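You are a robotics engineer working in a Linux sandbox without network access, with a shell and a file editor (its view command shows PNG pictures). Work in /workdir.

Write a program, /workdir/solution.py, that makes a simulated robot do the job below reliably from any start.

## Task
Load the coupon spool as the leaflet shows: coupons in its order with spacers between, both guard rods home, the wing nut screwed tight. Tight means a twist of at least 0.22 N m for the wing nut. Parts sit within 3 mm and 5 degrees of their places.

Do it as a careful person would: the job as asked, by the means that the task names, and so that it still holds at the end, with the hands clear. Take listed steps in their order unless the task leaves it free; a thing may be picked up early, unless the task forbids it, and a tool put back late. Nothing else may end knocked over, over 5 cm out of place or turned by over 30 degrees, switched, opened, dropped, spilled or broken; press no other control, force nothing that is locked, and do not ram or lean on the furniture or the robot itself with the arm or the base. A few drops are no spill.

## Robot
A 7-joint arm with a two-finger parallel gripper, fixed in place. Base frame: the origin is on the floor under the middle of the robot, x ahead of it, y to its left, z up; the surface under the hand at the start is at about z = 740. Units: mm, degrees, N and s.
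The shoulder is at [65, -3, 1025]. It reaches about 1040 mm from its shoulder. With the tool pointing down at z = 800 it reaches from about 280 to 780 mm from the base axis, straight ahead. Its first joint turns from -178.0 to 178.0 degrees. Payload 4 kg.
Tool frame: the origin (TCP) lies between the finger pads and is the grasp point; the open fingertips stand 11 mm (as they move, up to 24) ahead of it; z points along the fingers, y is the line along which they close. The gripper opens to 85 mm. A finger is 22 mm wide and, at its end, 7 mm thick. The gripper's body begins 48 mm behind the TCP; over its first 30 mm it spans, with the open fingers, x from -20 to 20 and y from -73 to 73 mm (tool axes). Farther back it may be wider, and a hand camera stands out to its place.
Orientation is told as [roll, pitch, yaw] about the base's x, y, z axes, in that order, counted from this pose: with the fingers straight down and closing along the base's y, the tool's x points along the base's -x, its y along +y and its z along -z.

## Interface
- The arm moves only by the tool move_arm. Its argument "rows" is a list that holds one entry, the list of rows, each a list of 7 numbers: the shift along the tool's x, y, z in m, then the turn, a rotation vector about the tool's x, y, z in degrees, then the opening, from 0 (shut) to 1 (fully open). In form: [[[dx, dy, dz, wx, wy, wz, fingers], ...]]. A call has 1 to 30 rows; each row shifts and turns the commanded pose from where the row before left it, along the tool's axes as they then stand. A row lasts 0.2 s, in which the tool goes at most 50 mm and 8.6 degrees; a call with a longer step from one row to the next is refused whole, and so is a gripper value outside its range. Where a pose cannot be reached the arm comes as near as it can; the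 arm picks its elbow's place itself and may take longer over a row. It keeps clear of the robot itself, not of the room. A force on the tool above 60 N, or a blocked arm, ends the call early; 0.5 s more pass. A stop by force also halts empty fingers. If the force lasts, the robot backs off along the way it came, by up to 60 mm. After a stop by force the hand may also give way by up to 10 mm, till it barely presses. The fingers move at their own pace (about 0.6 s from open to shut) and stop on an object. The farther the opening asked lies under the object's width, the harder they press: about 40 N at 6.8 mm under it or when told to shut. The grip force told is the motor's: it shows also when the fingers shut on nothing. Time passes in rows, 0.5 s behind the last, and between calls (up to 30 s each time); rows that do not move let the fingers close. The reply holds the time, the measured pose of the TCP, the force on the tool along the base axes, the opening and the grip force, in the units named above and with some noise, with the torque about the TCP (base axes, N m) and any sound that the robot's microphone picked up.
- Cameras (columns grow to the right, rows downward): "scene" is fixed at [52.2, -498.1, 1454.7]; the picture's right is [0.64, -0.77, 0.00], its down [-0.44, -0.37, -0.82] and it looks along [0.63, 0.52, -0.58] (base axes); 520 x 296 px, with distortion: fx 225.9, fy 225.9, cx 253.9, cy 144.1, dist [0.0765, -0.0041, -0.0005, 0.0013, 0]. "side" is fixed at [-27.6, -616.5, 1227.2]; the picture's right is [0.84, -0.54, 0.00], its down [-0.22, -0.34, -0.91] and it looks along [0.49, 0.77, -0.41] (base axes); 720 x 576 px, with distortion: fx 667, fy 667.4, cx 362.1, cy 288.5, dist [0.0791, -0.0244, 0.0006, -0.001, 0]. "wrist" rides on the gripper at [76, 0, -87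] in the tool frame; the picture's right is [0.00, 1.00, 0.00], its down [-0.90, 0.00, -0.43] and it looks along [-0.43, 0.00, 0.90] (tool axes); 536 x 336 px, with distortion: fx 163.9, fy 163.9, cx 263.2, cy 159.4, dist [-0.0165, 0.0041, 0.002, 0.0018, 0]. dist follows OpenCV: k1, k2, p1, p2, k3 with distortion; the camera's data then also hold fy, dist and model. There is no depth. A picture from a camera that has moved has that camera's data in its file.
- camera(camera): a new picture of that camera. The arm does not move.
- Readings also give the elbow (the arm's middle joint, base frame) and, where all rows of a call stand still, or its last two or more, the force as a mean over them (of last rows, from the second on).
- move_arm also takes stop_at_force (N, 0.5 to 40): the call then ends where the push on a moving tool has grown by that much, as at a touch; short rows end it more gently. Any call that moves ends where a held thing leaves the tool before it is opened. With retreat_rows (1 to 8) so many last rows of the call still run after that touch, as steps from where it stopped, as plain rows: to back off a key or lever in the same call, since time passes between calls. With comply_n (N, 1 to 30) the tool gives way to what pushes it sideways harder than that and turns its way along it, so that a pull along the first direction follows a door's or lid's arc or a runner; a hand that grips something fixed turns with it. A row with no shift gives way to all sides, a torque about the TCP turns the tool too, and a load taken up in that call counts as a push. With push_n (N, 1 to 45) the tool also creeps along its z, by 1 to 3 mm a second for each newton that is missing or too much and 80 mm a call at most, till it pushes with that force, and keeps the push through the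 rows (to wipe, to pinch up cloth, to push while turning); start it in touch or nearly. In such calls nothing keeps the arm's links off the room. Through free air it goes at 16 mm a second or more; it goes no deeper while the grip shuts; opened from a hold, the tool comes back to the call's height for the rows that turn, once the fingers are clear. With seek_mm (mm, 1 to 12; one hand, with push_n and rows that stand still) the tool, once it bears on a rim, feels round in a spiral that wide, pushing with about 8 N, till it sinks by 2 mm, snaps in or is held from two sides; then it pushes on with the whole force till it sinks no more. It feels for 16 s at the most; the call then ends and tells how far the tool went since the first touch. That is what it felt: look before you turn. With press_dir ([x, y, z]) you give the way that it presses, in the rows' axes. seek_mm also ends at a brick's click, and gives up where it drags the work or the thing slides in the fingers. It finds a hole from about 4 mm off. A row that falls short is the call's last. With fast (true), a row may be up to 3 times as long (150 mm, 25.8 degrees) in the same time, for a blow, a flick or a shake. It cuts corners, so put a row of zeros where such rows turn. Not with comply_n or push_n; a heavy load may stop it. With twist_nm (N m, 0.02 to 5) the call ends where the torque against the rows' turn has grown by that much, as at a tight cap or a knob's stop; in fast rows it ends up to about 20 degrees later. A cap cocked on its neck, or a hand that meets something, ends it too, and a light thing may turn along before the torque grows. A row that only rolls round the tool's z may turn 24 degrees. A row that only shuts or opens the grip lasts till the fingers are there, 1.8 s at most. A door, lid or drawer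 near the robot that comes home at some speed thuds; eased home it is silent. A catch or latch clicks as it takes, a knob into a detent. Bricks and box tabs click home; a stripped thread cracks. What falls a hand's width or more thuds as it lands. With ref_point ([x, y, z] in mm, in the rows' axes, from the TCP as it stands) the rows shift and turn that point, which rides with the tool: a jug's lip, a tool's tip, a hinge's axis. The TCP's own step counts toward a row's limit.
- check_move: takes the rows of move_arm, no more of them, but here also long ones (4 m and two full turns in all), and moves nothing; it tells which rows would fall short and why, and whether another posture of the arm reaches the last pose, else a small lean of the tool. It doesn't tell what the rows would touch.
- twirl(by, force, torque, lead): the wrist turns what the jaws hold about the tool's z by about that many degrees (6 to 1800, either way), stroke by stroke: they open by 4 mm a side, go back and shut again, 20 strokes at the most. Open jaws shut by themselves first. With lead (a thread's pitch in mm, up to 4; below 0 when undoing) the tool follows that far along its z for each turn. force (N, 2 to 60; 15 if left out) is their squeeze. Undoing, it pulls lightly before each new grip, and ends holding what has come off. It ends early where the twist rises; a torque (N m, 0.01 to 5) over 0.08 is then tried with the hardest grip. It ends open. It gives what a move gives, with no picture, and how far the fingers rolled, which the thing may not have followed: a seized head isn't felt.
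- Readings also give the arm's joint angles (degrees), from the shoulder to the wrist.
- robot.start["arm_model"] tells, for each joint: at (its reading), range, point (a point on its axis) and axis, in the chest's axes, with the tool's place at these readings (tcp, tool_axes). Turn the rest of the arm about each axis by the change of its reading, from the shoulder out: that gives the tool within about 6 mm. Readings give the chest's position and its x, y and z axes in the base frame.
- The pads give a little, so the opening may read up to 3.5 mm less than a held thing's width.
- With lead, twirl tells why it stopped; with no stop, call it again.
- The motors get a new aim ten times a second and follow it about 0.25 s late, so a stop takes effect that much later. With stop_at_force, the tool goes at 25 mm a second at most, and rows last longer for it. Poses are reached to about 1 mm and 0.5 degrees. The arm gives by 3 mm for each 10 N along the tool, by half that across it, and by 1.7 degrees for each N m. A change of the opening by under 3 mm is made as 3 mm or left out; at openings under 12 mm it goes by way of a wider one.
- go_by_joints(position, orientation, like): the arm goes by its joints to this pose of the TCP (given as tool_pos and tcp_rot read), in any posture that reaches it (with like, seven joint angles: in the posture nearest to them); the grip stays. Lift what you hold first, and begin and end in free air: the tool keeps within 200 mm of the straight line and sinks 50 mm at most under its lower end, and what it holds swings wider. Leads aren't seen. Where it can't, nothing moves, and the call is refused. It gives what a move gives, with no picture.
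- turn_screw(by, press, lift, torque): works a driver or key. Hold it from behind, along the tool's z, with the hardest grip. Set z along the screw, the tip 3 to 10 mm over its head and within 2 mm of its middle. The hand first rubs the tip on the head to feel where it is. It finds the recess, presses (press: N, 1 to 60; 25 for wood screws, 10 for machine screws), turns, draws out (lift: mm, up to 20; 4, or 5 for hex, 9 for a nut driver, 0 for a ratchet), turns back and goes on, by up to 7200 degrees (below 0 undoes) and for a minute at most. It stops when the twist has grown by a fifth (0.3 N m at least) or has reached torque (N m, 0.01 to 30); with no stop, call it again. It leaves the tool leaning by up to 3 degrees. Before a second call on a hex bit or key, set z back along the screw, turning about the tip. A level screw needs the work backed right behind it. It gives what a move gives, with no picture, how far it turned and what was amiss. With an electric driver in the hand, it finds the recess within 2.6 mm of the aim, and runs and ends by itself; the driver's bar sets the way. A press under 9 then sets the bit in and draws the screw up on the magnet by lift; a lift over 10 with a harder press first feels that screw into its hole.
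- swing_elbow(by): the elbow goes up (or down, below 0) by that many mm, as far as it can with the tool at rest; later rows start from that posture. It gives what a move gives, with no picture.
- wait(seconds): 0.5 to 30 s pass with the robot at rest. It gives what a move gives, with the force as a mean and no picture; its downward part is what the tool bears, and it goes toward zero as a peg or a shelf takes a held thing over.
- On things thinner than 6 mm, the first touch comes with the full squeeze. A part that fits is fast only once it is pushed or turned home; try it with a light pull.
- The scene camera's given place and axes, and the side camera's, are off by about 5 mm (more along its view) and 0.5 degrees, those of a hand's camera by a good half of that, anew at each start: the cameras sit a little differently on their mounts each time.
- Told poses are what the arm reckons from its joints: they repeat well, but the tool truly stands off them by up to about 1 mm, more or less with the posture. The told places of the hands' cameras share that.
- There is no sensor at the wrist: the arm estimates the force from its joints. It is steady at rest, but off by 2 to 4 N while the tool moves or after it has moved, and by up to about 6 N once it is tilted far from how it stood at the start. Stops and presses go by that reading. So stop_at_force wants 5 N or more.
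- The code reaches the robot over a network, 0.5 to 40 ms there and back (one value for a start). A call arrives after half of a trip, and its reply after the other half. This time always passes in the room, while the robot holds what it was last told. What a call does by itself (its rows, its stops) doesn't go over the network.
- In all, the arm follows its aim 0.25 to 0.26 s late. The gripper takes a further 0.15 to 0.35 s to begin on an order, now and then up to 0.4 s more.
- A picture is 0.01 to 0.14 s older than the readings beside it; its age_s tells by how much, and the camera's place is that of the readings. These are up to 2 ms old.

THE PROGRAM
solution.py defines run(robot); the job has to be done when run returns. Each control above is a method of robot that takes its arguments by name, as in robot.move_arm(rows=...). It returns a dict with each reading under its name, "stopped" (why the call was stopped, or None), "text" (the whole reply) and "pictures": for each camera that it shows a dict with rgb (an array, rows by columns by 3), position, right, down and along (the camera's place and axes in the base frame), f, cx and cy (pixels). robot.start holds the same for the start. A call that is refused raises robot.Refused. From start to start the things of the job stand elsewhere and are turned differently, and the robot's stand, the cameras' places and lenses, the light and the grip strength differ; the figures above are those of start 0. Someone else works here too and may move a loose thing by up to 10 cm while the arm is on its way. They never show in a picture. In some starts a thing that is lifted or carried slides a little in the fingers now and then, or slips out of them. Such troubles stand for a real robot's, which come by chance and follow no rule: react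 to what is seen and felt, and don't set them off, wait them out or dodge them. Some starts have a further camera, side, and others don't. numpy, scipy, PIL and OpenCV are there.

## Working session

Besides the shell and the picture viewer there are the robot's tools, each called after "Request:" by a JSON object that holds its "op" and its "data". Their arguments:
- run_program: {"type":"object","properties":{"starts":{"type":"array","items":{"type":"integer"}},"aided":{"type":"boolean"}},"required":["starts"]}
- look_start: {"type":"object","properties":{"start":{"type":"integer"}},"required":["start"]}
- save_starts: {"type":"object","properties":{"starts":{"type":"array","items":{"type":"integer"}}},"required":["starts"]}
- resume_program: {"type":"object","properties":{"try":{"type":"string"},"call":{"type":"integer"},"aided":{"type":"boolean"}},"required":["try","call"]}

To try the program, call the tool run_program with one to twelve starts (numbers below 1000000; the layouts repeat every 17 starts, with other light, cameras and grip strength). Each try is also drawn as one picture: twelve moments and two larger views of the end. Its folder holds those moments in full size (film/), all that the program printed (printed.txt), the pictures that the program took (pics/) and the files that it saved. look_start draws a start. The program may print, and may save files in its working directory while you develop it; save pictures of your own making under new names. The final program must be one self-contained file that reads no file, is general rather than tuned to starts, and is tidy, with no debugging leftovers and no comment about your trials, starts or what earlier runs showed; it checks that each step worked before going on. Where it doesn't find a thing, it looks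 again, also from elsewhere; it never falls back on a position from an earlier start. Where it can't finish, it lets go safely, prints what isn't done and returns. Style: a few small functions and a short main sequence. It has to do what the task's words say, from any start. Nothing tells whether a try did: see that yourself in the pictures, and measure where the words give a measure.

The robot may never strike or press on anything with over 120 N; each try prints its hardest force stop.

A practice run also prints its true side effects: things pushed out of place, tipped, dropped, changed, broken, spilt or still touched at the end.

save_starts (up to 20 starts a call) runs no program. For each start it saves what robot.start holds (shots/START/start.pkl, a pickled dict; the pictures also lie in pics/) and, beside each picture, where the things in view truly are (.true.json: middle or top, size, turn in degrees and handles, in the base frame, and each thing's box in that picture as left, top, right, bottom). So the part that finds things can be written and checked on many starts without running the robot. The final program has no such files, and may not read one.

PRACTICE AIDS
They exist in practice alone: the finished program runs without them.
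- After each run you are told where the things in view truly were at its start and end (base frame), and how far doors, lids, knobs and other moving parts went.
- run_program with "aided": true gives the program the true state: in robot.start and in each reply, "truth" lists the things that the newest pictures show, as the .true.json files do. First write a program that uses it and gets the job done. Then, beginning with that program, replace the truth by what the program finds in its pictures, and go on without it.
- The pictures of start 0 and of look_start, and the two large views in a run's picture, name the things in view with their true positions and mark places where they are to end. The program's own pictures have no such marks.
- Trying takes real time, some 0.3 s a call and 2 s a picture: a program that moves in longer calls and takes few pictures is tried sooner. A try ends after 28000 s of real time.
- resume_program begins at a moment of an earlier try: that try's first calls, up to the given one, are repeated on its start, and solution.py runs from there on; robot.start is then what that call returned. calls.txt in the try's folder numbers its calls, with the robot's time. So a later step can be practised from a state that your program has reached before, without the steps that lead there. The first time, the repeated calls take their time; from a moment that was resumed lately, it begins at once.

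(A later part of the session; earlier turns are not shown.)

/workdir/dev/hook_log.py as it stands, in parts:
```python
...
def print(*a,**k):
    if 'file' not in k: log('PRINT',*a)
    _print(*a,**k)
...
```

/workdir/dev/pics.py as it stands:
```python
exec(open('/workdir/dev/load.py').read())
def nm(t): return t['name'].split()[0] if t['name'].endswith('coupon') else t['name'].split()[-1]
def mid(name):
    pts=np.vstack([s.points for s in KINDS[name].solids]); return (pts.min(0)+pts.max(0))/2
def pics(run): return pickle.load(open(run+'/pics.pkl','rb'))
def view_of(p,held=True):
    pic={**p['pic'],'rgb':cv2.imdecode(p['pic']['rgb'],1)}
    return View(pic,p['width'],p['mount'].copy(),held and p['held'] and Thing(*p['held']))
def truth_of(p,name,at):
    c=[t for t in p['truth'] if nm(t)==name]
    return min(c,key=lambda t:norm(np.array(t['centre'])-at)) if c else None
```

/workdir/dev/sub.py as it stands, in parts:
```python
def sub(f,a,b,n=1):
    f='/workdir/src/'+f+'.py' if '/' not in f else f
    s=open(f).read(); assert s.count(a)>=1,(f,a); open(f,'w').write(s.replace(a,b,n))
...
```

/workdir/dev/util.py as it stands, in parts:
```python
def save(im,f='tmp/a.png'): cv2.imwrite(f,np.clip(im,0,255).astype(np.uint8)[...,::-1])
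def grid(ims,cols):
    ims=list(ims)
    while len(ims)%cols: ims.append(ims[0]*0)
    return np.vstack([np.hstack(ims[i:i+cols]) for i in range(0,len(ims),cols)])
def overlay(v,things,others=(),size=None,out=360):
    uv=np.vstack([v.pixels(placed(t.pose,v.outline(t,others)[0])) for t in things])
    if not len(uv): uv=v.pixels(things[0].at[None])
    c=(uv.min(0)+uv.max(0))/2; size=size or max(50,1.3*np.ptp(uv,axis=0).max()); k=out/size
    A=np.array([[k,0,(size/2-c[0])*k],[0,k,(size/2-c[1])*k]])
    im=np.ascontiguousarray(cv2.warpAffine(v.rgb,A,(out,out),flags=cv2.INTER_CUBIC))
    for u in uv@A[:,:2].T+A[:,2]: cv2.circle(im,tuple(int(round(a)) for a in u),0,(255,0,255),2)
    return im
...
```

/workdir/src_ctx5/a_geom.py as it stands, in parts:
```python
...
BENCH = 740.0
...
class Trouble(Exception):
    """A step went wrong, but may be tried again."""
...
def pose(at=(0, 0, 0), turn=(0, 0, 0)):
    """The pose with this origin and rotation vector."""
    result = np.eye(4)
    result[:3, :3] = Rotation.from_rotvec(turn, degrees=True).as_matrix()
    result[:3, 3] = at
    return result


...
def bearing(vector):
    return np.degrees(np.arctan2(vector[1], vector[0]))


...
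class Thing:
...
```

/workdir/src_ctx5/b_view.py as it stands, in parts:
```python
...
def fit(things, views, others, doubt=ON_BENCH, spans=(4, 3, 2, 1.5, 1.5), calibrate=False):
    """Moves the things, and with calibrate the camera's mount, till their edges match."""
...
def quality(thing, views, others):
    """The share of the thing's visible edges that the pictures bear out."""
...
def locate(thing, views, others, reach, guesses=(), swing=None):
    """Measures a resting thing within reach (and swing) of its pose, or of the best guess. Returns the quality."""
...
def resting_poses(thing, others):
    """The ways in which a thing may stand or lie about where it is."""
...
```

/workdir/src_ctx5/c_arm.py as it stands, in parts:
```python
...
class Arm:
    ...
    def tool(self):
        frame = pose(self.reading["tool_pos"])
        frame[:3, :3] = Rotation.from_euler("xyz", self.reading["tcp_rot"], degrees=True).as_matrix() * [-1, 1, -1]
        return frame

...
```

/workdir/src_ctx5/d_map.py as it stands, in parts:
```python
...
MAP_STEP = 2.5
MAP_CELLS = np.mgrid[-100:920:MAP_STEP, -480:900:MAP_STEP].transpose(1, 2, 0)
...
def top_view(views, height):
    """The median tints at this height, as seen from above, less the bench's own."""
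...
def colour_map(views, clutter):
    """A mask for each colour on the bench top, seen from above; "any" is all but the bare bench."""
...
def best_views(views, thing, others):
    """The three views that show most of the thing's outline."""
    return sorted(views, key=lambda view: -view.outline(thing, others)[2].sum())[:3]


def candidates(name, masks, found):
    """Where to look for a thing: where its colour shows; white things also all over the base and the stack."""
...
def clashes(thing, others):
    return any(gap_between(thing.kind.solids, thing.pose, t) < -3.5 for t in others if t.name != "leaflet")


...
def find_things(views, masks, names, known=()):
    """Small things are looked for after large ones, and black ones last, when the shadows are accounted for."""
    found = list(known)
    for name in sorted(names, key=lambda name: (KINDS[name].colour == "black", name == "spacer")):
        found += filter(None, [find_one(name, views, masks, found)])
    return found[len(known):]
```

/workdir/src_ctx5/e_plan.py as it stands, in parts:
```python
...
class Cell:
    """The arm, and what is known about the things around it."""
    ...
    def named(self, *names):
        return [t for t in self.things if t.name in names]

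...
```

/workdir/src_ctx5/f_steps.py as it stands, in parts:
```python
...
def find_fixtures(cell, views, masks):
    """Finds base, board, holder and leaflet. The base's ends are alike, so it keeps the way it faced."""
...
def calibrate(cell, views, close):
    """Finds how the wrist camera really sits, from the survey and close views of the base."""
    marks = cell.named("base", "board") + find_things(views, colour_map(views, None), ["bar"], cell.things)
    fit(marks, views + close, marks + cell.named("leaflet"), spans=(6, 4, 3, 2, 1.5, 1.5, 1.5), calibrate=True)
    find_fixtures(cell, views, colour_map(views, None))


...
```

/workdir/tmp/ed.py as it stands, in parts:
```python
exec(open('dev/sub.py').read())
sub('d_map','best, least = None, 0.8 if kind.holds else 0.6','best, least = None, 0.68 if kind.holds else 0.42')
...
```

View /workdir/tmp/a.png

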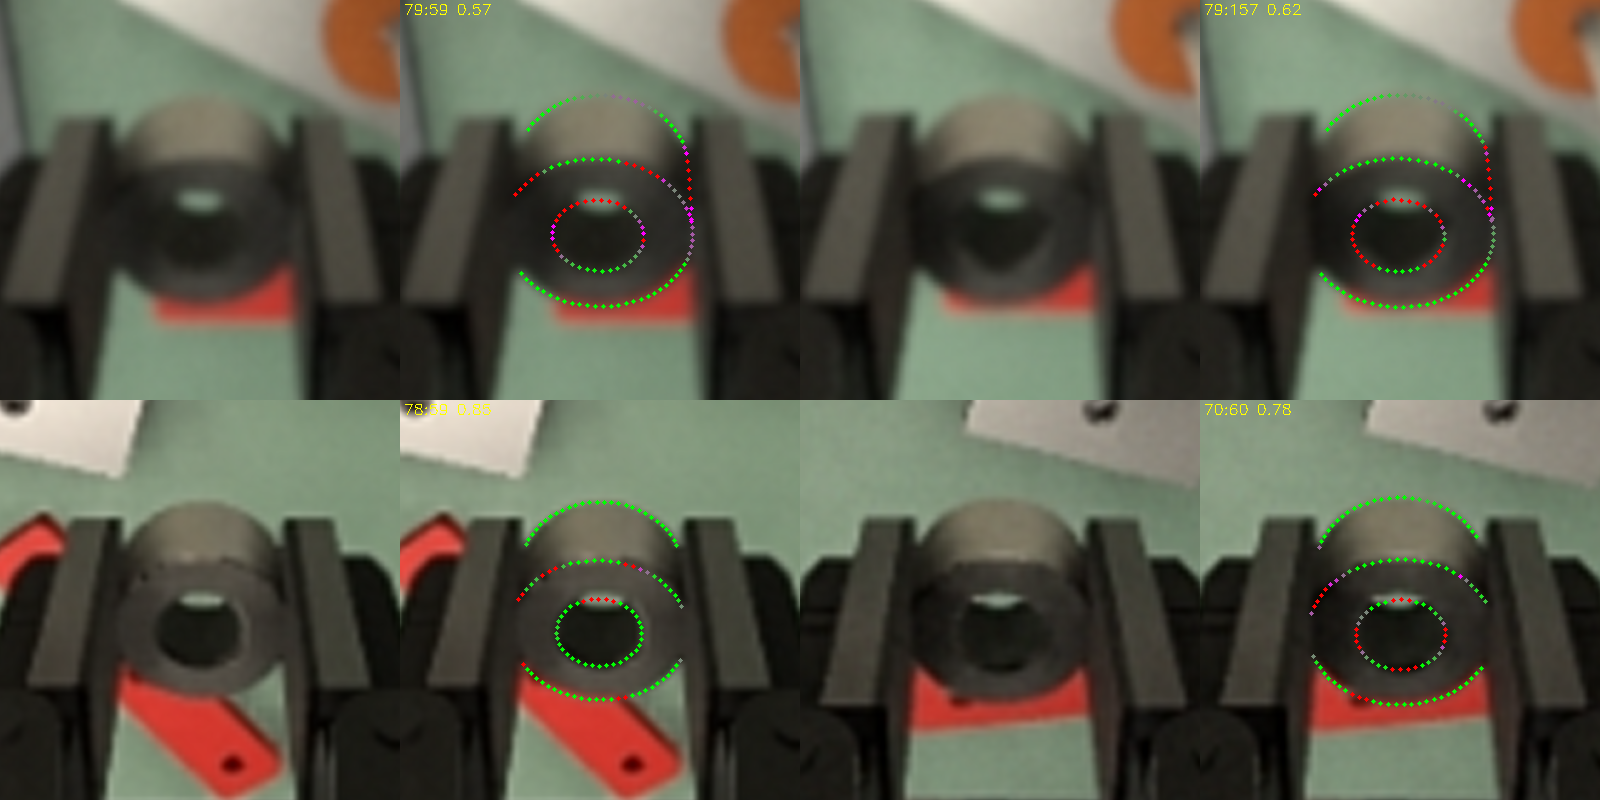

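```bash
cd /workdir && cat dev/load.py dev/util.py | head -60; cat > dev/t7.py <<'E'
# t7.py RUN CALL name: colour map and candidates of a survey
exec(open('dev/pics.py').read())
run,c,name=sys.argv[1],int(sys.argv[2]),sys.argv[3]
A=[p for p in pics('runs/'+run) if p['call']>c]; P=A[:12]
V=[view_of(p) for p in P]; V[0].mount[:]=A[12]['mount']
for v in V: v.mount=V[0].mount
print('mount',V[0].mount)
st=pickle.load(open(sorted(glob.glob(f'runs/{run}/state_*.pkl'))[0],'rb')); cl=np.unpackbits(st['clutter'])[:MAP_CELLS[...,0].size].reshape(MAP_CELLS.shape[:2])>0
M=colour_map(V[:9],cl if c else None); tv=top_view(V[:9],BENCH+15)
col=dict(bench=(90,140,100),grey=(128,128,128),white=(255,255,255),black=(0,0,0),red=(255,0,0),orange=(255,140,0),yellow=(255,255,0),green=(0,255,0))
im=np.zeros(MAP_CELLS.shape[:2]+(3,),np.uint8)+60
for k,v in col.items(): im[M[k]]=v
K=[Thing(*t) for t in A[12]['things']]; K=[t for t in K if t.name!=name]
tr=[t for p in P for t in p['truth'] if nm(t)==name][0]; print(tr['centre'],tr['yaw'])
i=((np.array(tr['centre'][:2])-MAP_CELLS[0,0])/MAP_STEP).astype(int); print(tv[i[0]-2:i[0]+3,i[1]-2:i[1]+3].reshape(-1,3).mean(0))
for s,m in candidates(name,M,K):
    g=resting_poses(Thing(name,s),K); t=Thing(name,g[0]); q=locate(t,best_views(V,t,K),K,9,g)
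    print(s[:3,3],bearing(s[:3,0]),round(m,2),'->',t.at,bearing(t.pose[:3,0]),round(q,2),clashes(t,K))
save(np.hstack([cv2.resize(im,None,fx=2,fy=2,interpolation=0)[:672,:1104],np.vstack([V[1].rgb,V[2].rgb])]))
E
python3 dev/t7.py 033_start83 0 bar; python3 dev/t7.py 033_start83 260 bar;
```

```text
import glob,pickle,json,sys,time
for f in sorted(glob.glob('/workdir/src/*.py'))+['/workdir/dev/util.py']: exec(compile(open(f).read(),f,'exec'))
def save(im,f='tmp/a.png'): cv2.imwrite(f,np.clip(im,0,255).astype(np.uint8)[...,::-1])
def grid(ims,cols):
    ims=list(ims)
    while len(ims)%cols: ims.append(ims[0]*0)
    return np.vstack([np.hstack(ims[i:i+cols]) for i in range(0,len(ims),cols)])
def overlay(v,things,others=(),size=None,out=360):
    uv=np.vstack([v.pixels(placed(t.pose,v.outline(t,others)[0])) for t in things])
    if not len(uv): uv=v.pixels(things[0].at[None])
    c=(uv.min(0)+uv.max(0))/2; size=size or max(50,1.3*np.ptp(uv,axis=0).max()); k=out/size
    A=np.array([[k,0,(size/2-c[0])*k],[0,k,(size/2-c[1])*k]])
    im=np.ascontiguousarray(cv2.warpAffine(v.rgb,A,(out,out),flags=cv2.INTER_CUBIC))
    for u in uv@A[:,:2].T+A[:,2]: cv2.circle(im,tuple(int(round(a)) for a in u),0,(255,0,255),2)
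    return im
np.set_printoptions(precision=2,suppress=True,linewidth=200)
def loadview(run,n,mount,width=85):
    import json
    import glob
    f=[x for x in sorted(glob.glob(f'{run}/pics/*_wrist.json')) if not x.endswith('/000_wrist.json')][n-1]
    d=json.load(open(f));d['rgb']=cv2.imread(f[:-4]+'png')[...,::-1]
    return View(d,width,mount)
mount [ 3.16  0.34  1.95 -0.22  0.04 -0.15]
[328.0, 295.0, 745.0] -87.0
[-0.19  1.17  0.54]
[330. 300. 740.] -85.0 0.84 -> [324.97 294.13 740.  ] -87.04997346567113 0.33 False
[327.5 320.  740. ] -85.0 0.61 -> [324.25 307.89 740.  ] -87.16580857634001 0.29 False
[332.5 280.  740. ] -85.0 0.6 -> [325.02 292.23 740.  ] -87.05796411981164 0.37 False
[332.5 260.  740. ] -85.0 0.53 -> [326.02 272.38 740.  ] -87.10222482299575 0.27 False
[327.5 340.  740. ] -85.0 0.52 -> [323.08 330.23 740.  ] -87.10010971527547 0.21 False
[325. 360. 740.] -85.0 0.43 -> [321.85 355.59 740.  ] -87.14222309194179 0.2 False
mount [ 3.16  0.34  1.95 -0.22  0.04 -0.15]
[328.0, 295.0, 745.0] -87.0
[-0.19  1.14  0.53]
[330.  297.5 740. ] -85.0 0.82 -> [324.8 294.2 740. ] -87.09286933276938 0.36 False
[332.5 277.5 740. ] -85.0 0.62 -> [325.04 286.63 740.  ] -87.21851456804201 0.34 False
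[330.  317.5 740. ] -85.0 0.59 -> [323.96 307.52 740.  ] -87.28256491216582 0.33 False
[332.5 257.5 740. ] -85.0 0.52 -> [325.98 267.56 740.  ] -87.28725035659079 0.28 False
[327.5 337.5 740. ] -85.0 0.52 -> [323.13 326.27 740.  ] -87.2059662246872 0.24 False
[335.  237.5 740. ] -85.0 0.43 -> [327.28 237.13 740.  ] -87.50599215687012 0.28 False
```

View /workdir/tmp/a.png

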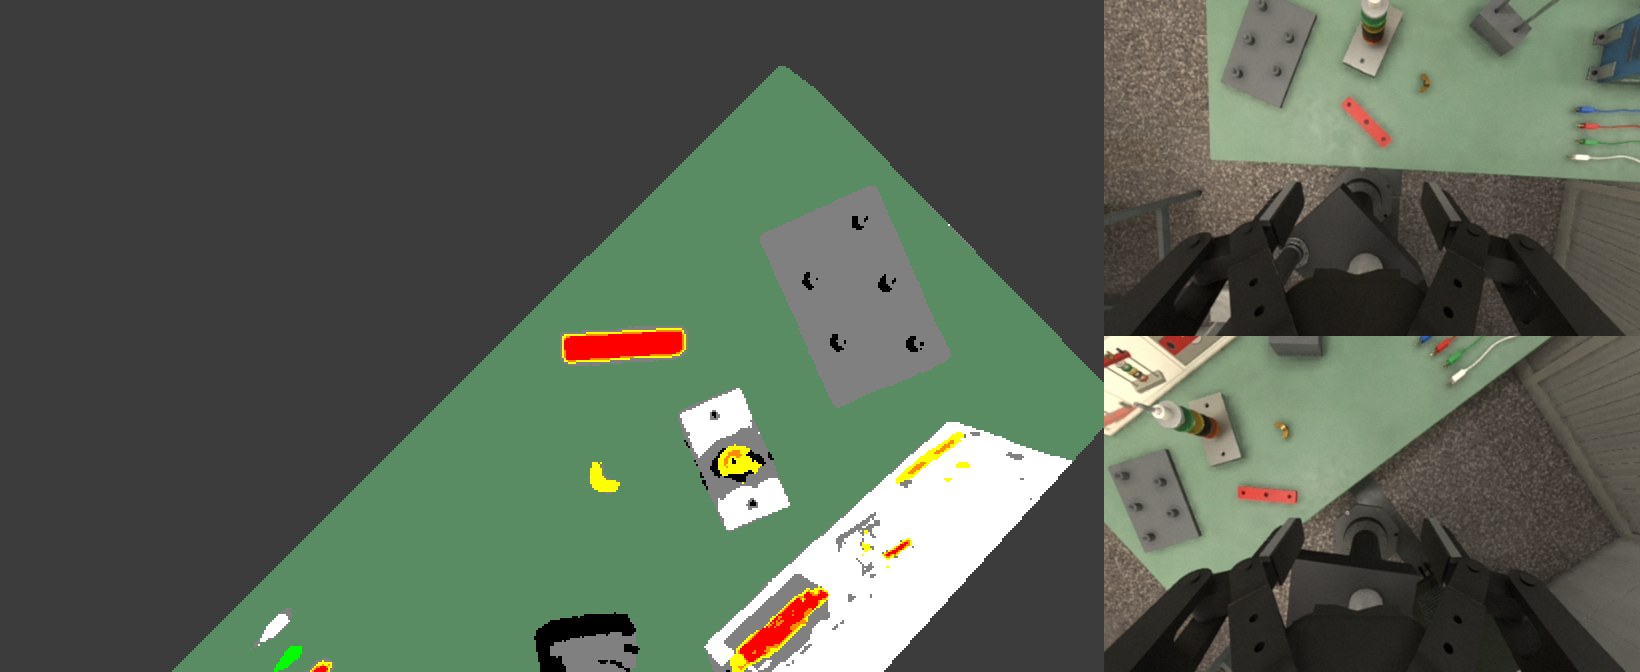

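```bash
cd /workdir && grep ' q ' runs/033_start83/log.txt | head -40 | cut -c1-160; cat > dev/t8.py <<'E'
# calibration of each run, offline
import os; os.environ['OMP_NUM_THREADS']=os.environ['OPENBLAS_NUM_THREADS']='1'
exec(open('dev/pics.py').read())
from multiprocessing import Pool
def one(run):
    A=pics(run)[:12]; mount=np.zeros(6); V=[view_of(p) for p in A]
    for v in V: v.mount=mount
    class C: pass
    cell=Cell.__new__(Cell); cell.mount=mount; cell.loose=[]; cell.fitted={}
    find_fixtures(cell,V[:9],colour_map(V[:9],None))
    calibrate(cell,V[:9],V[9:])
    M=colour_map(V[:9],None); F=find_things(V,M,['bar'],cell.things)
    out=f'{run[5:]} mount {mount} '
    for t in cell.named('base','board')+F:
        tr=[u for p in A for u in p['truth'] if nm(u)==t.name][0]
        out+=f" {t.name} q {quality(t,V,cell.things):.2f} err {(t.at-tr['centre'])[:2].round(1)}"
    return out
with Pool(2) as p:
    for r in p.imap(one,sys.argv[1:]): print(r,flush=True)
E
python3 dev/t8.py runs/033_* runs/031_* runs/030_*
```

```text
[31]   q copper 0.99 at [247.17 535.24 762.  ] tilt 0.0 yaw 0.7 err [0.17 3.24 0.51] true tilt 0 yaw 114.0 
[31]   q base 0.83 at [472.47 435.03 740.  ] tilt 0.0 yaw 23.2 err [1.47 3.03 6.75] true tilt 0 yaw 23.0 
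[33]   q copper 0.64 at [247.6  534.73 762.  ] tilt 0.0 yaw 1.3 err [0.6  2.73 0.51] true tilt 0 yaw 114.0 
[33]   q copper 0.64 at [247.6  534.73 762.  ] tilt 0.0 yaw 1.3 err [0.6  2.73 0.51] true tilt 0 yaw 114.0 
[39]   q base 0.96 at [471.87 434.76 740.  ] tilt 0.0 yaw 23.2 err [0.87 2.76 6.75] true tilt 0 yaw 23.0 
[39]   q copper 0.77 at [522.72 436.7  931.46] tilt 0.9 yaw -21.9 err [ 1.76  2.7  -0.03] true tilt 1 yaw 91.0 HELD
[42]   q base 0.95 at [472.19 435.01 740.  ] tilt 0.0 yaw 23.3 err [1.19 3.01 6.75] true tilt 0 yaw 23.0 
[48]   q base 0.87 at [472.75 435.16 740.  ] tilt 0.0 yaw 23.2 err [1.75 3.16 6.75] true tilt 0 yaw 23.0 
[48]   q copper 0.95 at [472.89 435.27 770.5 ] tilt 0.0 yaw 23.4 err [1.89 3.27 0.01] true tilt 0 yaw 86.0 
[50]   q spacer 0.78 at [467.54 214.59 740.  ] tilt 0.0 yaw -90.1 err [2.54 2.59 0.01] true tilt 0 yaw 153.0 
[50]   q base 0.85 at [472.95 434.46 740.  ] tilt 0.0 yaw 23.1 err [1.95 2.46 6.75] true tilt 0 yaw 23.0 
[52]   q spacer 0.03 at [471.91 219.08 740.  ] tilt 0.0 yaw -90.1 err [ 59.91 -35.92   0.01] true tilt 0 yaw 154.0 
[52]   q spacer 0.05 at [475.24 216.34 751.5 ] tilt 90.0 yaw -150.1 err [ 59.74 -32.58   4.49] true tilt 0 yaw 154.0 
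[52]   q spacer 0.01 at [463.15 213.13 734.14] tilt 13.9 yaw -90.0 err [ 52.81 -41.56  -6.06] true tilt 0 yaw 154.0 
[85]   q base 0.92 at [472.45 435.09 740.  ] tilt 0.0 yaw 23.1 err [1.44 3.09 6.75] true tilt 0 yaw 23.0 
[85]   q spacer 0.16 at [474.12 433.54 775.5 ] tilt 0.0 yaw 23.1 err [ 81.12 162.54  35.51] true tilt 0 yaw 154.0 
[88]   q base 0.88 at [468.14 433.73 740.  ] tilt 0.0 yaw 23.0 err [-2.86  1.73  6.75] true tilt 0 yaw 23.0 
[88]   q spacer 0.26 at [470.48 430.76 775.5 ] tilt 0.0 yaw 23.1 err [ 77.48 159.76  35.51] true tilt 0 yaw 154.0 
[90]   q spacer 0.80 at [394.54 273.61 740.  ] tilt 0.0 yaw -89.5 err [1.54 2.61 0.01] true tilt 0 yaw 154.0 
[90]   q base 1.00 at [472.5  435.49 740.  ] tilt 0.0 yaw 23.2 err [1.5  3.49 6.75] true tilt 0 yaw 23.0 
[92]   q spacer 0.87 at [394.75 273.51 740.  ] tilt 0.0 yaw -91.2 err [1.75 2.51 0.01] true tilt 0 yaw 154.0 
[98]   q base 0.95 at [472.18 434.88 740.  ] tilt 0.0 yaw 23.3 err [1.18 2.88 6.75] true tilt 0 yaw 23.0 
[98]   q spacer 0.82 at [517.61 434.23 925.22] tilt 1.5 yaw -82.1 err [1.5  3.09 0.22] true tilt 0 yaw 167.0 HELD
[101]   q base 0.92 at [472.28 435.06 740.  ] tilt 0.0 yaw 23.3 err [1.28 3.06 6.75] true tilt 0 yaw 23.0 
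[107]   q base 0.89 at [472.88 435.13 740.  ] tilt 0.0 yaw 23.1 err [1.88 3.13 6.75] true tilt 0 yaw 23.0 
[107]   q spacer 1.00 at [472.42 434.6  775.5 ] tilt 0.0 yaw 23.1 err [ 1.42  3.6  -0.49] true tilt 0 yaw 178.0 
[109]   q scaled 0.77 at [327.24 665.78 762.  ] tilt 0.0 yaw 1.3 err [0.24 3.78 0.51] true tilt 0 yaw 114.0 
[109]   q base 0.91 at [473.27 434.58 740.  ] tilt 0.0 yaw 22.6 err [2.27 2.58 6.75] true tilt 0 yaw 23.0 
[111]   q scaled 0.70 at [327.12 665.62 762.  ] tilt 0.0 yaw 1.8 err [0.12 3.62 0.51] true tilt 0 yaw 114.0 
[111]   q scaled 0.70 at [327.11 665.62 762.  ] tilt 0.0 yaw 1.8 err [0.11 3.62 0.51] true tilt 0 yaw 114.0 
[117]   q base 0.89 at [472.63 434.94 740.  ] tilt 0.0 yaw 23.1 err [1.63 2.94 6.75] true tilt 0 yaw 23.0 
[117]   q scaled 0.93 at [429.28 460.84 933.14] tilt 1.0 yaw -6.8 err [1.3  3.87 1.65] true tilt 0 yaw 107.0 HELD
[120]   q base 0.91 at [472.61 435.09 740.  ] tilt 0.0 yaw 23.2 err [1.61 3.09 6.75] true tilt 0 yaw 23.0 
[126]   q base 0.91 at [472.61 435.01 740.  ] tilt 0.0 yaw 23.1 err [1.61 3.01 6.75] true tilt 0 yaw 23.0 
[126]   q spacer 0.11 at [471.72 433.82 775.5 ] tilt 0.0 yaw 23.2 err [ 0.72  2.82 -0.49] true tilt 0 yaw 178.0 
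[126]   q scaled 0.66 at [473.53 435.94 789.5 ] tilt 0.0 yaw 22.7 err [2.53 3.94 0.01] true tilt 0 yaw 111.0 
[128]   q spacer 0.79 at [568.78 212.9  740.  ] tilt 0.0 yaw -90.8 err [2.78 2.9  0.01] true tilt 0 yaw 89.0 
[128]   q base 0.93 at [472.85 435.04 740.  ] tilt 0.0 yaw 22.9 err [1.85 3.04 6.75] true tilt 0 yaw 23.0 
[128]   q holder 0.62 at [706.27 254.25 740.  ] tilt 0.0 yaw -83.8 err [ 2.27  3.25 -0.  ] true tilt 0 yaw -84.0 
[130]   q spacer 0.87 at [568.99 212.32 740.  ] tilt 0.0 yaw -89.8 err [2.99 2.32 0.01] true tilt 0 yaw 89.0 
033_start69 mount [-0.49 -3.32 -2.88 -0.26  0.22  0.  ]  base q 0.85 err [-0.6  0.7] board q 0.52 err [ 0.2 -0.4] bar q 0.89 err [-0.2 -0.3]
033_start70 mount [-0.77 -1.62  4.02 -0.09  0.11 -0.12]  base q 0.87 err [ 0.4 -0.1] board q 0.57 err [-0.1  0.9] bar q 0.91 err [ 0.9 -0.2]
033_start76 mount [-1.51 -1.13  1.3  -0.34  0.28 -0.23]  base q 0.80 err [1.2 2.4] board q 0.55 err [0.2 1.8] bar q 0.95 err [0.8 2.2]
033_start77 mount [ 0.81 -1.37 -4.76 -0.04  0.05  0.06]  base q 0.88 err [0.4 0.2] board q 0.61 err [-0.2  0.5] bar q 0.93 err [0.6 0. ]
033_start78 mount [ 1.93 -0.76 -2.08 -0.21 -0.4   0.06]  base q 0.87 err [1.1 1.8] board q 0.62 err [0.4 0.8] bar q 0.94 err [0.3 0.8]
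033_start79 mount [ 2.86 -0.13  7.05  0.03  0.44 -0.08]  base q 0.72 err [-1.   2.3] board q 0.43 err [-1.4 -0.2] bar q 0.76 err [0.5 0.4]
033_start82 mount [ 2.64  1.31 -4.71 -0.11  0.19  0.13]  base q 0.86 err [-0.3  0.4] board q 0.51 err [-1.1 -1.3] bar q 0.88 err [-0.4  0.5]
033_start83 mount [ 3.16  0.34  1.95 -0.22  0.04 -0.15]  base q 0.71 err [2.5 3.3] board q 0.46 err [0.9 3.3]
031_start65 mount [ 0.16 -1.09  4.49  0.16 -0.05  0.07]  base q 0.82 err [1.  0.4] board q 0.55 err [ 0.4 -1.2] bar q 0.88 err [ 0.2 -0.1]
031_start66 mount [ 0.61 -4.14  3.06 -0.38  0.15 -0.06]  base q 0.83 err [1. 0.] board q 0.49 err [ 1.  -0.2] bar q 0.91 err [0.8 0.6]
031_start67 mount [-0.18 -1.15 -3.6  -0.21 -0.3  -0.36]  base q 0.89 err [0.4 1.7] board q 0.59 err [0.2 0.8] bar q 0.94 err [0.3 0.9]
031_start68 mount [ 3.81  0.87  1.11  0.18 -0.06  0.03]  base q 0.90 err [0.1 0.1] board q 0.59 err [-0.4  0.8] bar q 0.90 err [-0.6 -0.1]
030_start61 mount [ 2.49 -2.53 -0.56 -0.2   0.05 -0.09]  base q 0.90 err [0.9 1.2] board q 0.59 err [-0.4 -0.1] bar q 0.98 err [-0.  -0.2]
030_start62 mount [-3.69 -2.67 -2.89 -0.14  0.38 -0.09]  base q 0.88 err [0.7 0.3] board q 0.54 err [ 1.  -0.8] bar q 0.90 err [ 0.4 -0. ]
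030_start63 mount [-1.5   3.54 -4.23 -0.05  0.13  0.04]  base q 0.58 err [-0.6 -0.3] board q 0.46 err [-0.2 -1.4] bar q 0.87 err [-0.2 -0.4]
030_start64 mount [ 1.91  0.11  3.14  0.04 -0.29 -0.05]  base q 0.87 err [ 0.2 -1. ] board q 0.51 err [-0.3  0.1] bar q 0.92 err [-0.8 -1.4]
```

```bash
cd /workdir && cat > dev/t9.py <<'E'
exec(open('dev/pics.py').read())
run=sys.argv[1]
A=pics(run)[:12]; mount=np.zeros(6); V=[view_of(p) for p in A]
for v in V: v.mount=mount
cell=Cell.__new__(Cell); cell.mount=mount; cell.loose=[]; cell.fitted={}
find_fixtures(cell,V[:9],colour_map(V[:9],None))
marks = cell.named("base", "board") + find_things(V[:9], colour_map(V[:9], None), ["bar"], cell.things)
def rep():
    out=f'{mount} '
    for t in marks:
        tr=[u for p in A for u in p['truth'] if nm(u)==t.name][0]
        out+=f" {t.name} q {quality(t,V[:9],cell.things):.2f} {quality(t,V[9:],cell.things):.2f} err {(t.at-tr['centre'])[:2].round(1)}"
    print(out)
rep()
for s in (6,4,3,2,1.5,1.5,1.5,6,6,4,4,3,3,2,2,1.5,1.5):
    fit(marks,V,marks+cell.named('leaflet'),spans=(s,),calibrate=True); print(s,end=' '); rep()
    if s==1.5 and 'ims' not in globals(): ims=[overlay(v,marks[:1],marks) for v in V[9:]]+[overlay(v,marks[2:],marks) for v in V[9:]]+[overlay(v,marks[2:],marks) for v in V[:3]]
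save(grid(ims,3))
E
python3 dev/t9.py runs/033_start83
```

```text
[0. 0. 0. 0. 0. 0.]  base q 0.53 0.16 err [0.  4.6] board q 0.37 0.40 err [1.8 8.1] bar q 0.54 0.32 err [1.2 6.8]
6 [ 1.22 -0.55  0.76 -0.13  0.02 -0.08]  base q 0.68 0.43 err [1.  4.6] board q 0.41 0.42 err [1.3 6.8] bar q 0.65 0.32 err [1.4 6.3]
4 [ 1.55 -0.94  0.9  -0.22  0.06 -0.16]  base q 0.74 0.44 err [1.5 4.8] board q 0.43 0.43 err [0.9 6.3] bar q 0.77 0.40 err [1.7 5.7]
3 [ 1.9  -0.75  1.04 -0.23  0.07 -0.18]  base q 0.77 0.44 err [1.6 4.5] board q 0.44 0.44 err [0.8 5.9] bar q 0.81 0.58 err [2.  5.1]
2 [ 2.29 -0.39  1.24 -0.22  0.06 -0.18]  base q 0.80 0.45 err [1.7 4.1] board q 0.44 0.46 err [0.8 5.5] bar q 0.88 0.57 err [1.9 4.5]
1.5 [ 2.65 -0.08  1.45 -0.21  0.05 -0.18]  base q 0.82 0.51 err [1.7 3.8] board q 0.45 0.47 err [0.9 5.1] bar q 0.90 0.57 err [1.7 4.1]
1.5 [ 2.94  0.1   1.67 -0.22  0.04 -0.17]  base q 0.84 0.50 err [1.8 3.4] board q 0.46 0.46 err [1.1 4.7] bar q 0.91 0.56 err [1.6 3.6]
1.5 [ 3.15  0.34  1.93 -0.22  0.04 -0.15]  base q 0.85 0.49 err [1.7 3.1] board q 0.47 0.47 err [1.1 4.3] bar q 0.90 0.56 err [1.4 3.1]
6 [ 3.66  1.9   3.45 -0.15  0.01 -0.13]  base q 0.86 0.58 err [0.8 1.5] board q 0.50 0.50 err [0.6 2.6] bar q 0.91 0.63 err [0.5 1.7]
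6 [ 3.98  3.1   4.38 -0.11 -0.01 -0.11]  base q 0.86 0.87 err [0.2 0.6] board q 0.52 0.52 err [-0.1  1.1] bar q 0.92 0.87 err [-0.2  0.8]
4 [ 4.1   3.42  4.43 -0.11 -0.01 -0.1 ]  base q 0.86 0.90 err [0.1 0.3] board q 0.52 0.51 err [-0.3  0.8] bar q 0.94 0.88 err [0.  0.7]
4 [ 4.12  3.5   4.43 -0.11 -0.01 -0.1 ]  base q 0.86 0.90 err [0.1 0.3] board q 0.52 0.52 err [-0.4  0.8] bar q 0.94 0.88 err [0.  0.7]
3 [ 4.13  3.47  4.37 -0.12 -0.01 -0.11]  base q 0.86 0.89 err [0.  0.3] board q 0.51 0.52 err [-0.5  0.7] bar q 0.93 0.88 err [0.1 0.8]
3 [ 4.13  3.46  4.36 -0.12 -0.01 -0.11]  base q 0.86 0.90 err [0.  0.3] board q 0.51 0.53 err [-0.6  0.7] bar q 0.93 0.88 err [0.1 0.8]
2 [ 4.13  3.38  4.31 -0.14 -0.01 -0.12]  base q 0.86 0.89 err [0.  0.3] board q 0.51 0.53 err [-0.6  0.8] bar q 0.93 0.88 err [0.1 0.8]
2 [ 4.13  3.34  4.3  -0.14 -0.01 -0.12]  base q 0.86 0.89 err [0.  0.3] board q 0.52 0.53 err [-0.6  0.8] bar q 0.93 0.88 err [0.1 0.8]
1.5 [ 4.1   3.28  4.25 -0.15 -0.01 -0.12]  base q 0.86 0.89 err [0.1 0.3] board q 0.52 0.53 err [-0.6  0.8] bar q 0.93 0.88 err [0.2 0.8]
1.5 [ 4.08  3.24  4.24 -0.15 -0.   -0.12]  base q 0.86 0.89 err [0.1 0.3] board q 0.52 0.52 err [-0.6  0.8] bar q 0.92 0.88 err [0.2 0.8]
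```

View /workdir/tmp/a.png

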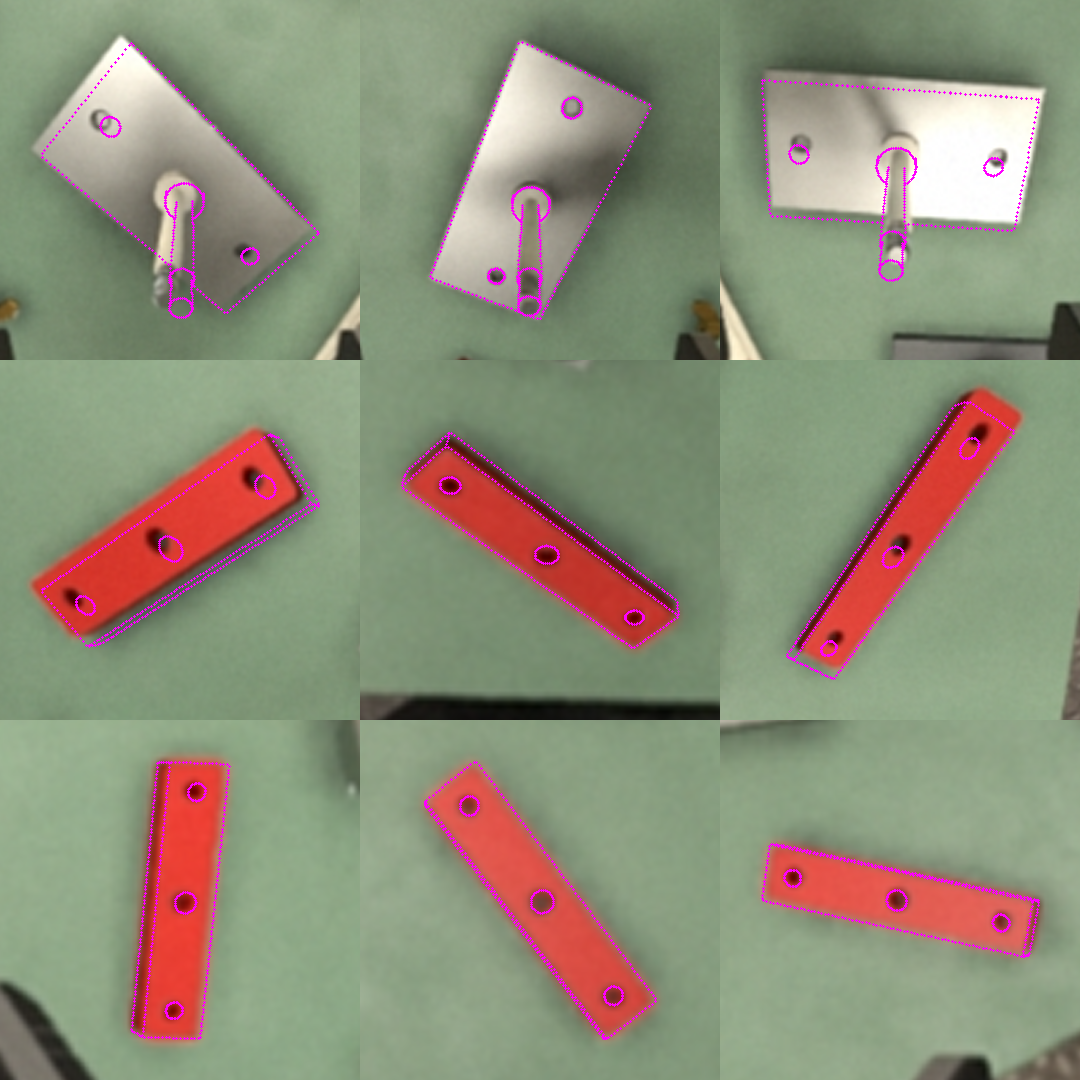

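```bash
cd /workdir && python3 - <<'E'
exec(open('dev/sub.py').read())
sub('src/f_steps.py','''    fit(marks, views + close, marks + cell.named("leaflet"), spans=(6, 4, 3, 2, 1.5, 1.5, 1.5), calibrate=True)
''','''    others = marks + cell.named("leaflet")
    fit(marks, views + close, others, spans=np.geomspace(14, 1.5, 20), calibrate=True)
    if min(quality(cell.base, [view], others) for view in close) < 0.42:
        raise Trouble("the pictures of the base do not agree")
''')
E
cat dev/sub.py; cat > dev/test_cal.py <<'E'
# calibration with extra mount errors
import os; os.environ['OMP_NUM_THREADS']=os.environ['OPENBLAS_NUM_THREADS']='1'
exec(open('dev/pics.py').read())
from multiprocessing import Pool
def cal(A,start):
    mount=np.array(start,float); V=[view_of(p) for p in A]
    for v in V: v.mount=mount
    cell=Cell.__new__(Cell); cell.mount=mount; cell.loose=[]; cell.fitted={}
    try:
        find_fixtures(cell,V[:9],colour_map(V[:9],None)); calibrate(cell,V[:9],V[9:])
    except Trouble as t: return mount,str(t)
    return mount,[round(quality(cell.base,[v],cell.things),2) for v in V[9:]]+[len(cell.loose)]
def one(run):
    A=pics(run)[:12]; t0=time.time(); m0,q=cal(A,np.zeros(6)); out=f'{run[5:]} {m0} {q} {time.time()-t0:.0f}s'
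    rng=np.random.default_rng(int(run.split('start')[1]))
    for k in range(N):
        d=rng.normal(size=6); d*=4/norm(d[:3])/ (1 if k else 1.2); d[3:]=rng.normal(size=3)*1.5; d*=[2.3,2.3,3.7,.25,.25,.15]
        m,q=cal(A,m0+d); out+=f'\n    {d} -> {np.abs(m-m0)[:3].max():.1f} {q}'
    return out
N=int(sys.argv[1])
with Pool(2) as p:
    for r in p.imap(one,sys.argv[2:]): print(r,flush=True)
E
timeout 570 python3 dev/test_cal.py 2 runs/033_* runs/030_*
```

```text
def sub(f,a,b,n=1):
    f='/workdir/src/'+f+'.py' if '/' not in f else f
    s=open(f).read(); assert s.count(a)>=1,(f,a); open(f,'w').write(s.replace(a,b,n))
def fn(f,name,new,indent=''):
    """replace function name in file f by text new"""
    import re
    f='/workdir/src/'+f+'.py'; s=open(f).read()
    m=re.search(rf'^{indent}def {name}\(.*?(?=\n+(?:{indent}\S|\S|\Z)(?<!\n {{{len(indent)+1}}}))',s,re.S|re.M)
    lines=s[m.start():].split('\n'); k=1
    while k<len(lines) and (not lines[k].strip() or lines[k].startswith(indent+' ')): k+=1
    while not lines[k-1].strip(): k-=1
    open(f,'w').write(s[:m.start()]+new.strip('\n')+'\n'+'\n'.join(lines[k:]))
033_start69 [-0.49 -3.28 -2.88 -0.25  0.23 -0.  ] [np.float64(0.86), np.float64(0.86), np.float64(0.9), 4] 17s
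    [ 1.97  0.93 11.82  0.37 -0.21 -0.02] -> 0.0 [np.float64(0.86), np.float64(0.85), np.float64(0.91), 4]
    [-4.1   6.47 -8.2  -0.15  0.42  0.11] -> 0.0 [np.float64(0.87), np.float64(0.86), np.float64(0.9), 4]
033_start70 [-0.78 -1.58  4.04 -0.08  0.12 -0.12] [np.float64(0.88), np.float64(0.88), np.float64(0.93), 4] 17s
    [-0.47 -5.7   8.21  0.17 -0.01  0.16] -> 0.1 [np.float64(0.86), np.float64(0.86), np.float64(0.92), 4]
    [-4.37  1.43 12.82 -0.21  0.57 -0.11] -> 0.0 [np.float64(0.88), np.float64(0.88), np.float64(0.93), 4]
033_start76 [-1.53 -1.14  1.31 -0.34  0.29 -0.23] [np.float64(0.57), np.float64(0.56), np.float64(0.92), 4] 16s
    [-2.1   6.43  5.79  0.24  0.54  0.31] -> 0.0 [np.float64(0.57), np.float64(0.56), np.float64(0.92), 4]
    [-7.74 -4.43  3.63 -0.01 -0.05 -0.1 ] -> 0.0 [np.float64(0.57), np.float64(0.56), np.float64(0.92), 4]
033_start77 [ 0.79 -1.42 -4.82 -0.03  0.05  0.06] [np.float64(0.89), np.float64(0.95), np.float64(0.89), 4] 15s
    [ 1.19 -1.59 11.91 -0.13  0.4  -0.41] -> 0.0 [np.float64(0.89), np.float64(0.95), np.float64(0.89), 4]
    [-4.52 -0.52 12.86 -0.46  0.36 -0.14] -> 0.0 [np.float64(0.89), np.float64(0.95), np.float64(0.89), 4]
033_start78 [ 1.94 -0.76 -2.07 -0.2  -0.4   0.06] [np.float64(0.84), np.float64(0.81), np.float64(0.86), 4] 16s
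    [-5.95  3.48 -5.4   0.02  0.27  0.57] -> 0.0 [np.float64(0.84), np.float64(0.81), np.float64(0.86), 4]
    [-3.87  4.27 11.53  0.38  0.19  0.32] -> 0.0 [np.float64(0.84), np.float64(0.81), np.float64(0.86), 4]
033_start79 [3.9  0.18 6.91 0.16 0.44 0.03] [np.float64(0.78), np.float64(0.81), np.float64(0.86), 4] 26s
    [ 4.55 -5.38  4.84 -0.68  0.21 -0.14] -> 0.1 [np.float64(0.78), np.float64(0.82), np.float64(0.86), 4]
    [ 6.25  5.17 -6.99  0.09 -0.68  0.  ] -> 0.0 [np.float64(0.78), np.float64(0.81), np.float64(0.86), 4]
033_start82 [ 2.97  0.96 -5.04 -0.11  0.21  0.19] [np.float64(0.87), np.float64(0.9), np.float64(0.93), 4] 24s
    [ 5.77  3.43  5.96 -0.64 -0.16  0.19] -> 0.0 [np.float64(0.87), np.float64(0.9), np.float64(0.93), 4]
    [  1.12  -1.28 -14.54  -0.31   0.06   0.02] -> 0.0 [np.float64(0.86), np.float64(0.9), np.float64(0.93), 4]
033_start83 [ 4.08  3.22  4.24 -0.16 -0.   -0.12] [np.float64(0.83), np.float64(0.92), np.float64(0.92), 4] 22s
    [-7.37 -2.11 -0.33  0.08 -0.2  -0.34] -> 0.0 [np.float64(0.83), np.float64(0.92), np.float64(0.92), 4]
    [-5.54  5.8   7.24 -0.07  0.54  0.02] -> 0.0 [np.float64(0.83), np.float64(0.92), np.float64(0.92), 4]
030_start61 [ 2.49 -2.52 -0.56 -0.2   0.05 -0.09] [np.float64(0.93), np.float64(0.94), np.float64(0.93), 4] 18s
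    [-2.71 -5.06  8.18  0.32 -0.36 -0.13] -> 0.0 [np.float64(0.93), np.float64(0.94), np.float64(0.93), 4]
    [ 8.52 -3.12 -2.49  0.31 -0.15  0.03] -> 0.0 [np.float64(0.93), np.float64(0.94), np.float64(0.93), 4]
030_start62 [-3.69 -2.68 -2.89 -0.14  0.38 -0.09] [np.float64(0.95), np.float64(0.85), np.float64(0.8), 4] 20s
    [-4.23 -6.1  -3.12 -0.09 -0.77 -0.27] -> 0.0 [np.float64(0.95), np.float64(0.85), np.float64(0.8), 4]
    [-1.7  -8.53 -4.84  0.18 -0.15 -0.03] -> 0.0 [np.float64(0.95), np.float64(0.85), np.float64(0.8), 4]
030_start63 [-1.44  3.67 -4.25 -0.04  0.12  0.04] the pictures of the base do not agree 17s
    [ 1.86  6.05 -6.96  0.53  0.08  0.27] -> 0.0 the pictures of the base do not agree
    [ 7.62  2.96  6.78 -0.02  0.44 -0.08] -> 0.5 the pictures of the base do not agree
030_start64 [ 1.91  0.11  3.17  0.04 -0.29 -0.05] [np.float64(0.94), np.float64(0.91), np.float64(0.84), 4] 25s
    [ -2.6   -0.89 -11.51  -0.38  -0.    -0.07] -> 0.0 [np.float64(0.94), np.float64(0.91), np.float64(0.84), 4]
    [ -3.29   2.28 -13.33   0.29  -0.02   0.19] -> 0.0 [np.float64(0.94), np.float64(0.91), np.float64(0.84), 4]
```

```bash
cd /workdir && cat > dev/t9.py <<'E'
exec(open('dev/pics.py').read())
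ims=[]
for run in sys.argv[1:]:
    A=pics(run)[:12]; mount=np.zeros(6); V=[view_of(p) for p in A]
    for v in V: v.mount=mount
    cell=Cell.__new__(Cell); cell.mount=mount; cell.loose=[]; cell.fitted={}
    find_fixtures(cell,V[:9],colour_map(V[:9],None))
    marks = cell.named("base", "board") + find_things(V[:9], colour_map(V[:9], None), ["bar"], cell.things)
    fit(marks,V,marks+cell.named('leaflet'),spans=np.geomspace(14,1.5,20),calibrate=True)
    print(mount,[[u['centre'] for u in p['truth'] if nm(u)=='base'] for p in A], [round(quality(marks[0],[v],marks),2) for v in V])
    for p,v in zip(A[9:],V[9:]):
        b=Thing('base',marks[0].pose); q=locate(b,[v],marks[1:],5); print(b.at,bearing(b.pose[:3,0]),q,p['pic'].get('age_s'),v.tool[:3,3])
    ims+=[overlay(v,marks[:1],marks,out=400) for v in V[8:]]
save(grid(ims,4))
E
python3 dev/t9.py runs/033_start76 runs/030_start63; head -24 runs/030_start63/log.txt | cut -c1-200
```

```text
[-1.53 -1.14  1.31 -0.34  0.29 -0.23] [[[443.0, 397.0, 817.0]], [[443.0, 397.0, 817.0]], [[443.0, 397.0, 817.0]], [[443.0, 397.0, 817.0]], [[443.0, 397.0, 817.0]], [[443.0, 397.0, 817.0]], [[443.0, 397.0, 817.0]], [[443.0, 397.0, 817.0]], [[443.0, 397.0, 817.0]], [[443.0, 397.0, 817.0]], [[443.0, 397.0, 817.0]], [[443.0, 397.0, 817.0]]] [np.float64(0.77), np.float64(0.91), np.float64(0.89), np.float64(0.77), np.float64(0.39), np.float64(0.91), np.float64(0.96), np.float64(0.91), np.float64(0.82), np.float64(0.83), np.float64(0.88), np.float64(0.93)]
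[443.45 398.11 740.  ] -16.378926043041464 0.9079171833162031 0.05 [446.45 400.5  939.89]
[444.14 398.1  740.  ] -16.319238460775853 0.924782339834154 0.024 [446.83 400.59 940.03]
[443.5  398.94 740.  ] -16.37804341636351 0.9344413057912128 0.051 [446.72 400.49 939.96]
[-1.44  3.67 -4.25 -0.04  0.12  0.04] [[[501.0, 475.0, 817.0]], [[501.0, 475.0, 817.0]], [[501.0, 475.0, 817.0]], [[501.0, 475.0, 817.0]], [[501.0, 475.0, 817.0]], [[501.0, 475.0, 817.0]], [[501.0, 475.0, 817.0]], [[501.0, 475.0, 817.0]], [[501.0, 475.0, 817.0]], [[431.0, 546.0, 817.0]], [[431.0, 546.0, 817.0]], [[431.0, 546.0, 817.0]]] [np.float64(0.77), np.float64(0.93), np.float64(0.84), np.float64(0.77), np.float64(0.82), np.float64(0.86), np.float64(0.91), np.float64(0.89), np.float64(0.82), np.float64(0.03), np.float64(0.01), np.float64(0.02)]
[495.43 481.44 740.  ] 22.258306445303045 0.15290892137635678 0.044 [501.97 475.95 950.22]
[494.61 480.86 740.  ] 21.989474567218 0.1654330692454509 0.022 [501.68 476.55 925.05]
[492.82 480.38 740.  ] 22.17453326397861 0.24831499763392453 0.048 [502.2  476.73 949.95]
[0] > survey 0
[1]     mv 15  [33.6, 305.1, 1060.1] [-0.1, 20.1, -85.0] F [-0.7, 1.4, 0.3] T 0.11 w 85.1 0.0 j [72, -15, -16, 119, -8, 55, 10] t 3.6 
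[3]     mv 10  [235.5, 250.2, 1060.3] [-0.1, 19.9, -124.8] F [-0.3, -0.3, -0.2] T 0.22 w 85.1 0.0 j [53, -14, -1, 119, -1, 55, 2] t 6.1 
[5]     mv 10  [355.2, 78.6, 1060.0] [-0.3, 20.0, -165.3] F [-0.8, 1.0, -0.9] T 0.23 w 85.1 0.0 j [35, -15, 15, 120, 7, 55, -8] t 8.6 
[7]     mv 10  [336.7, -129.6, 1059.9] [-0.1, 19.9, 154.9] F [0.4, 0.1, -0.3] T 0.15 w 85.1 0.2 j [18, -18, 30, 120, 16, 57, -19] t 11.2 
[8]     mv swing_elbow {'by': 100} [336.8, -129.6, 1059.9] [-0.1, 19.9, 154.9] F [0.6, 0.0, -0.4] T 0.33 w 85.1 0.1 j [1, -16, 19, 120, 9, 56, -11] t 12.6 
[10]     mv 11  [573.3, -186.7, 1059.6] [0.2, 19.9, 159.9] F [0.8, -0.4, -1.2] T 0.12 w 85.1 0.1 j [-2, 19, 25, 85, -11, 58, 9] t 15.3 
[11]     mv swing_elbow {'by': 100} [573.2, -186.7, 1059.7] [0.2, 19.9, 159.9] F [0.8, -0.2, -1.2] T 0.12 w 85.1 0.1 j [-2, 19, 25, 85, -11, 58, 9] t 16.1 
[13]     mv 10  [603.5, 47.6, 1059.9] [0.1, 19.9, -174.9] F [-0.2, 0.3, 0.0] T 0.28 w 85.1 0.0 j [15, 19, 14, 85, -6, 57, 5] t 18.7 
[15]     mv 10  [533.1, 272.9, 1060.1] [0.2, 19.8, -149.9] F [-1.5, 0.1, -0.9] T 0.2 w 85.1 0.0 j [32, 19, 4, 85, -2, 57, 1] t 21.2 
[17]     mv 10  [372.5, 447.8, 1059.5] [0.2, 20.1, -125.1] F [-1.5, 0.8, -0.1] T 0.12 w 85.1 0.1 j [50, 19, -7, 85, 3, 56, -3] t 23.7 
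[19]     mv 10  [154.6, 537.6, 1060.1] [-0.2, 20.1, -100.0] F [-0.4, 1.3, -0.3] T -0.03 w 85.1 0.0 j [69, 19, -15, 84, 7, 57, -5] t 26.3 
[20] found base[502, 476, 740] board[274, 621, 740] leaflet[508, 665, 740] bar[341, 352, 740] 
[21]     mv 23  [502.2, 476.2, 950.4] [0.0, 0.1, 117.0] F [-0.5, -0.6, -0.3] T 0.25 w 85.1 0.1 j [52, 53, 17, 41, -14, 88, -104] t 36.2 
[23]     mv 18  [502.0, 476.7, 924.9] [0.0, -0.1, -132.8] F [-0.9, 0.7, 1.1] T 0.14 w 85.1 0.1 j [46, 54, -3, 44, 3, 83, -1] t 40.4 
[25]     mv 18  [502.5, 476.6, 949.8] [0.1, -0.1, -23.0] F [-0.1, 0.6, -0.9] T 0.27 w 85.1 0.1 j [40, 55, -23, 40, 19, 88, 102] t 44.5 
[26]     mv swing_elbow {'by': 100} [502.4, 476.8, 949.9] [0.1, -0.1, -23.0] F [-0.4, -0.2, 0.2] T 0.18 w 85.1 0.0 j [44, 54, -10, 40, 8, 87, 106] t 45.7 
[27] found base[500, 474, 740] board[272, 621, 740] holder[650, 329, 740] leaflet[508, 664, 740] copper[258, 563, 762] spacer[456, 248, 740] spacer[549, 234, 740] brass[178, 617, 762] spacer[522, 353,
[27] > fit_part copper False
[27] > pick copper
[27] > plan_grip copper
[27] < plan_grip Grip(width=48, middle=2.5, depth=8, way=345, lean=0)
[28]     mv 15  [258.2, 563.3, 935.6] [0.1, -0.1, -105.0] F [-0.4, 1.1, 0.5] T 0.11 w 85.1 0.0 j [74, 44, 6, 61, -5, 75, 7] t 60.2 
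[29]   q copper 1.00 at [258.45 562.95 762.  ] tilt 0.0 yaw 0.2 err [-0.55 -1.05  0.51] true tilt 0 yaw 120.0 
```

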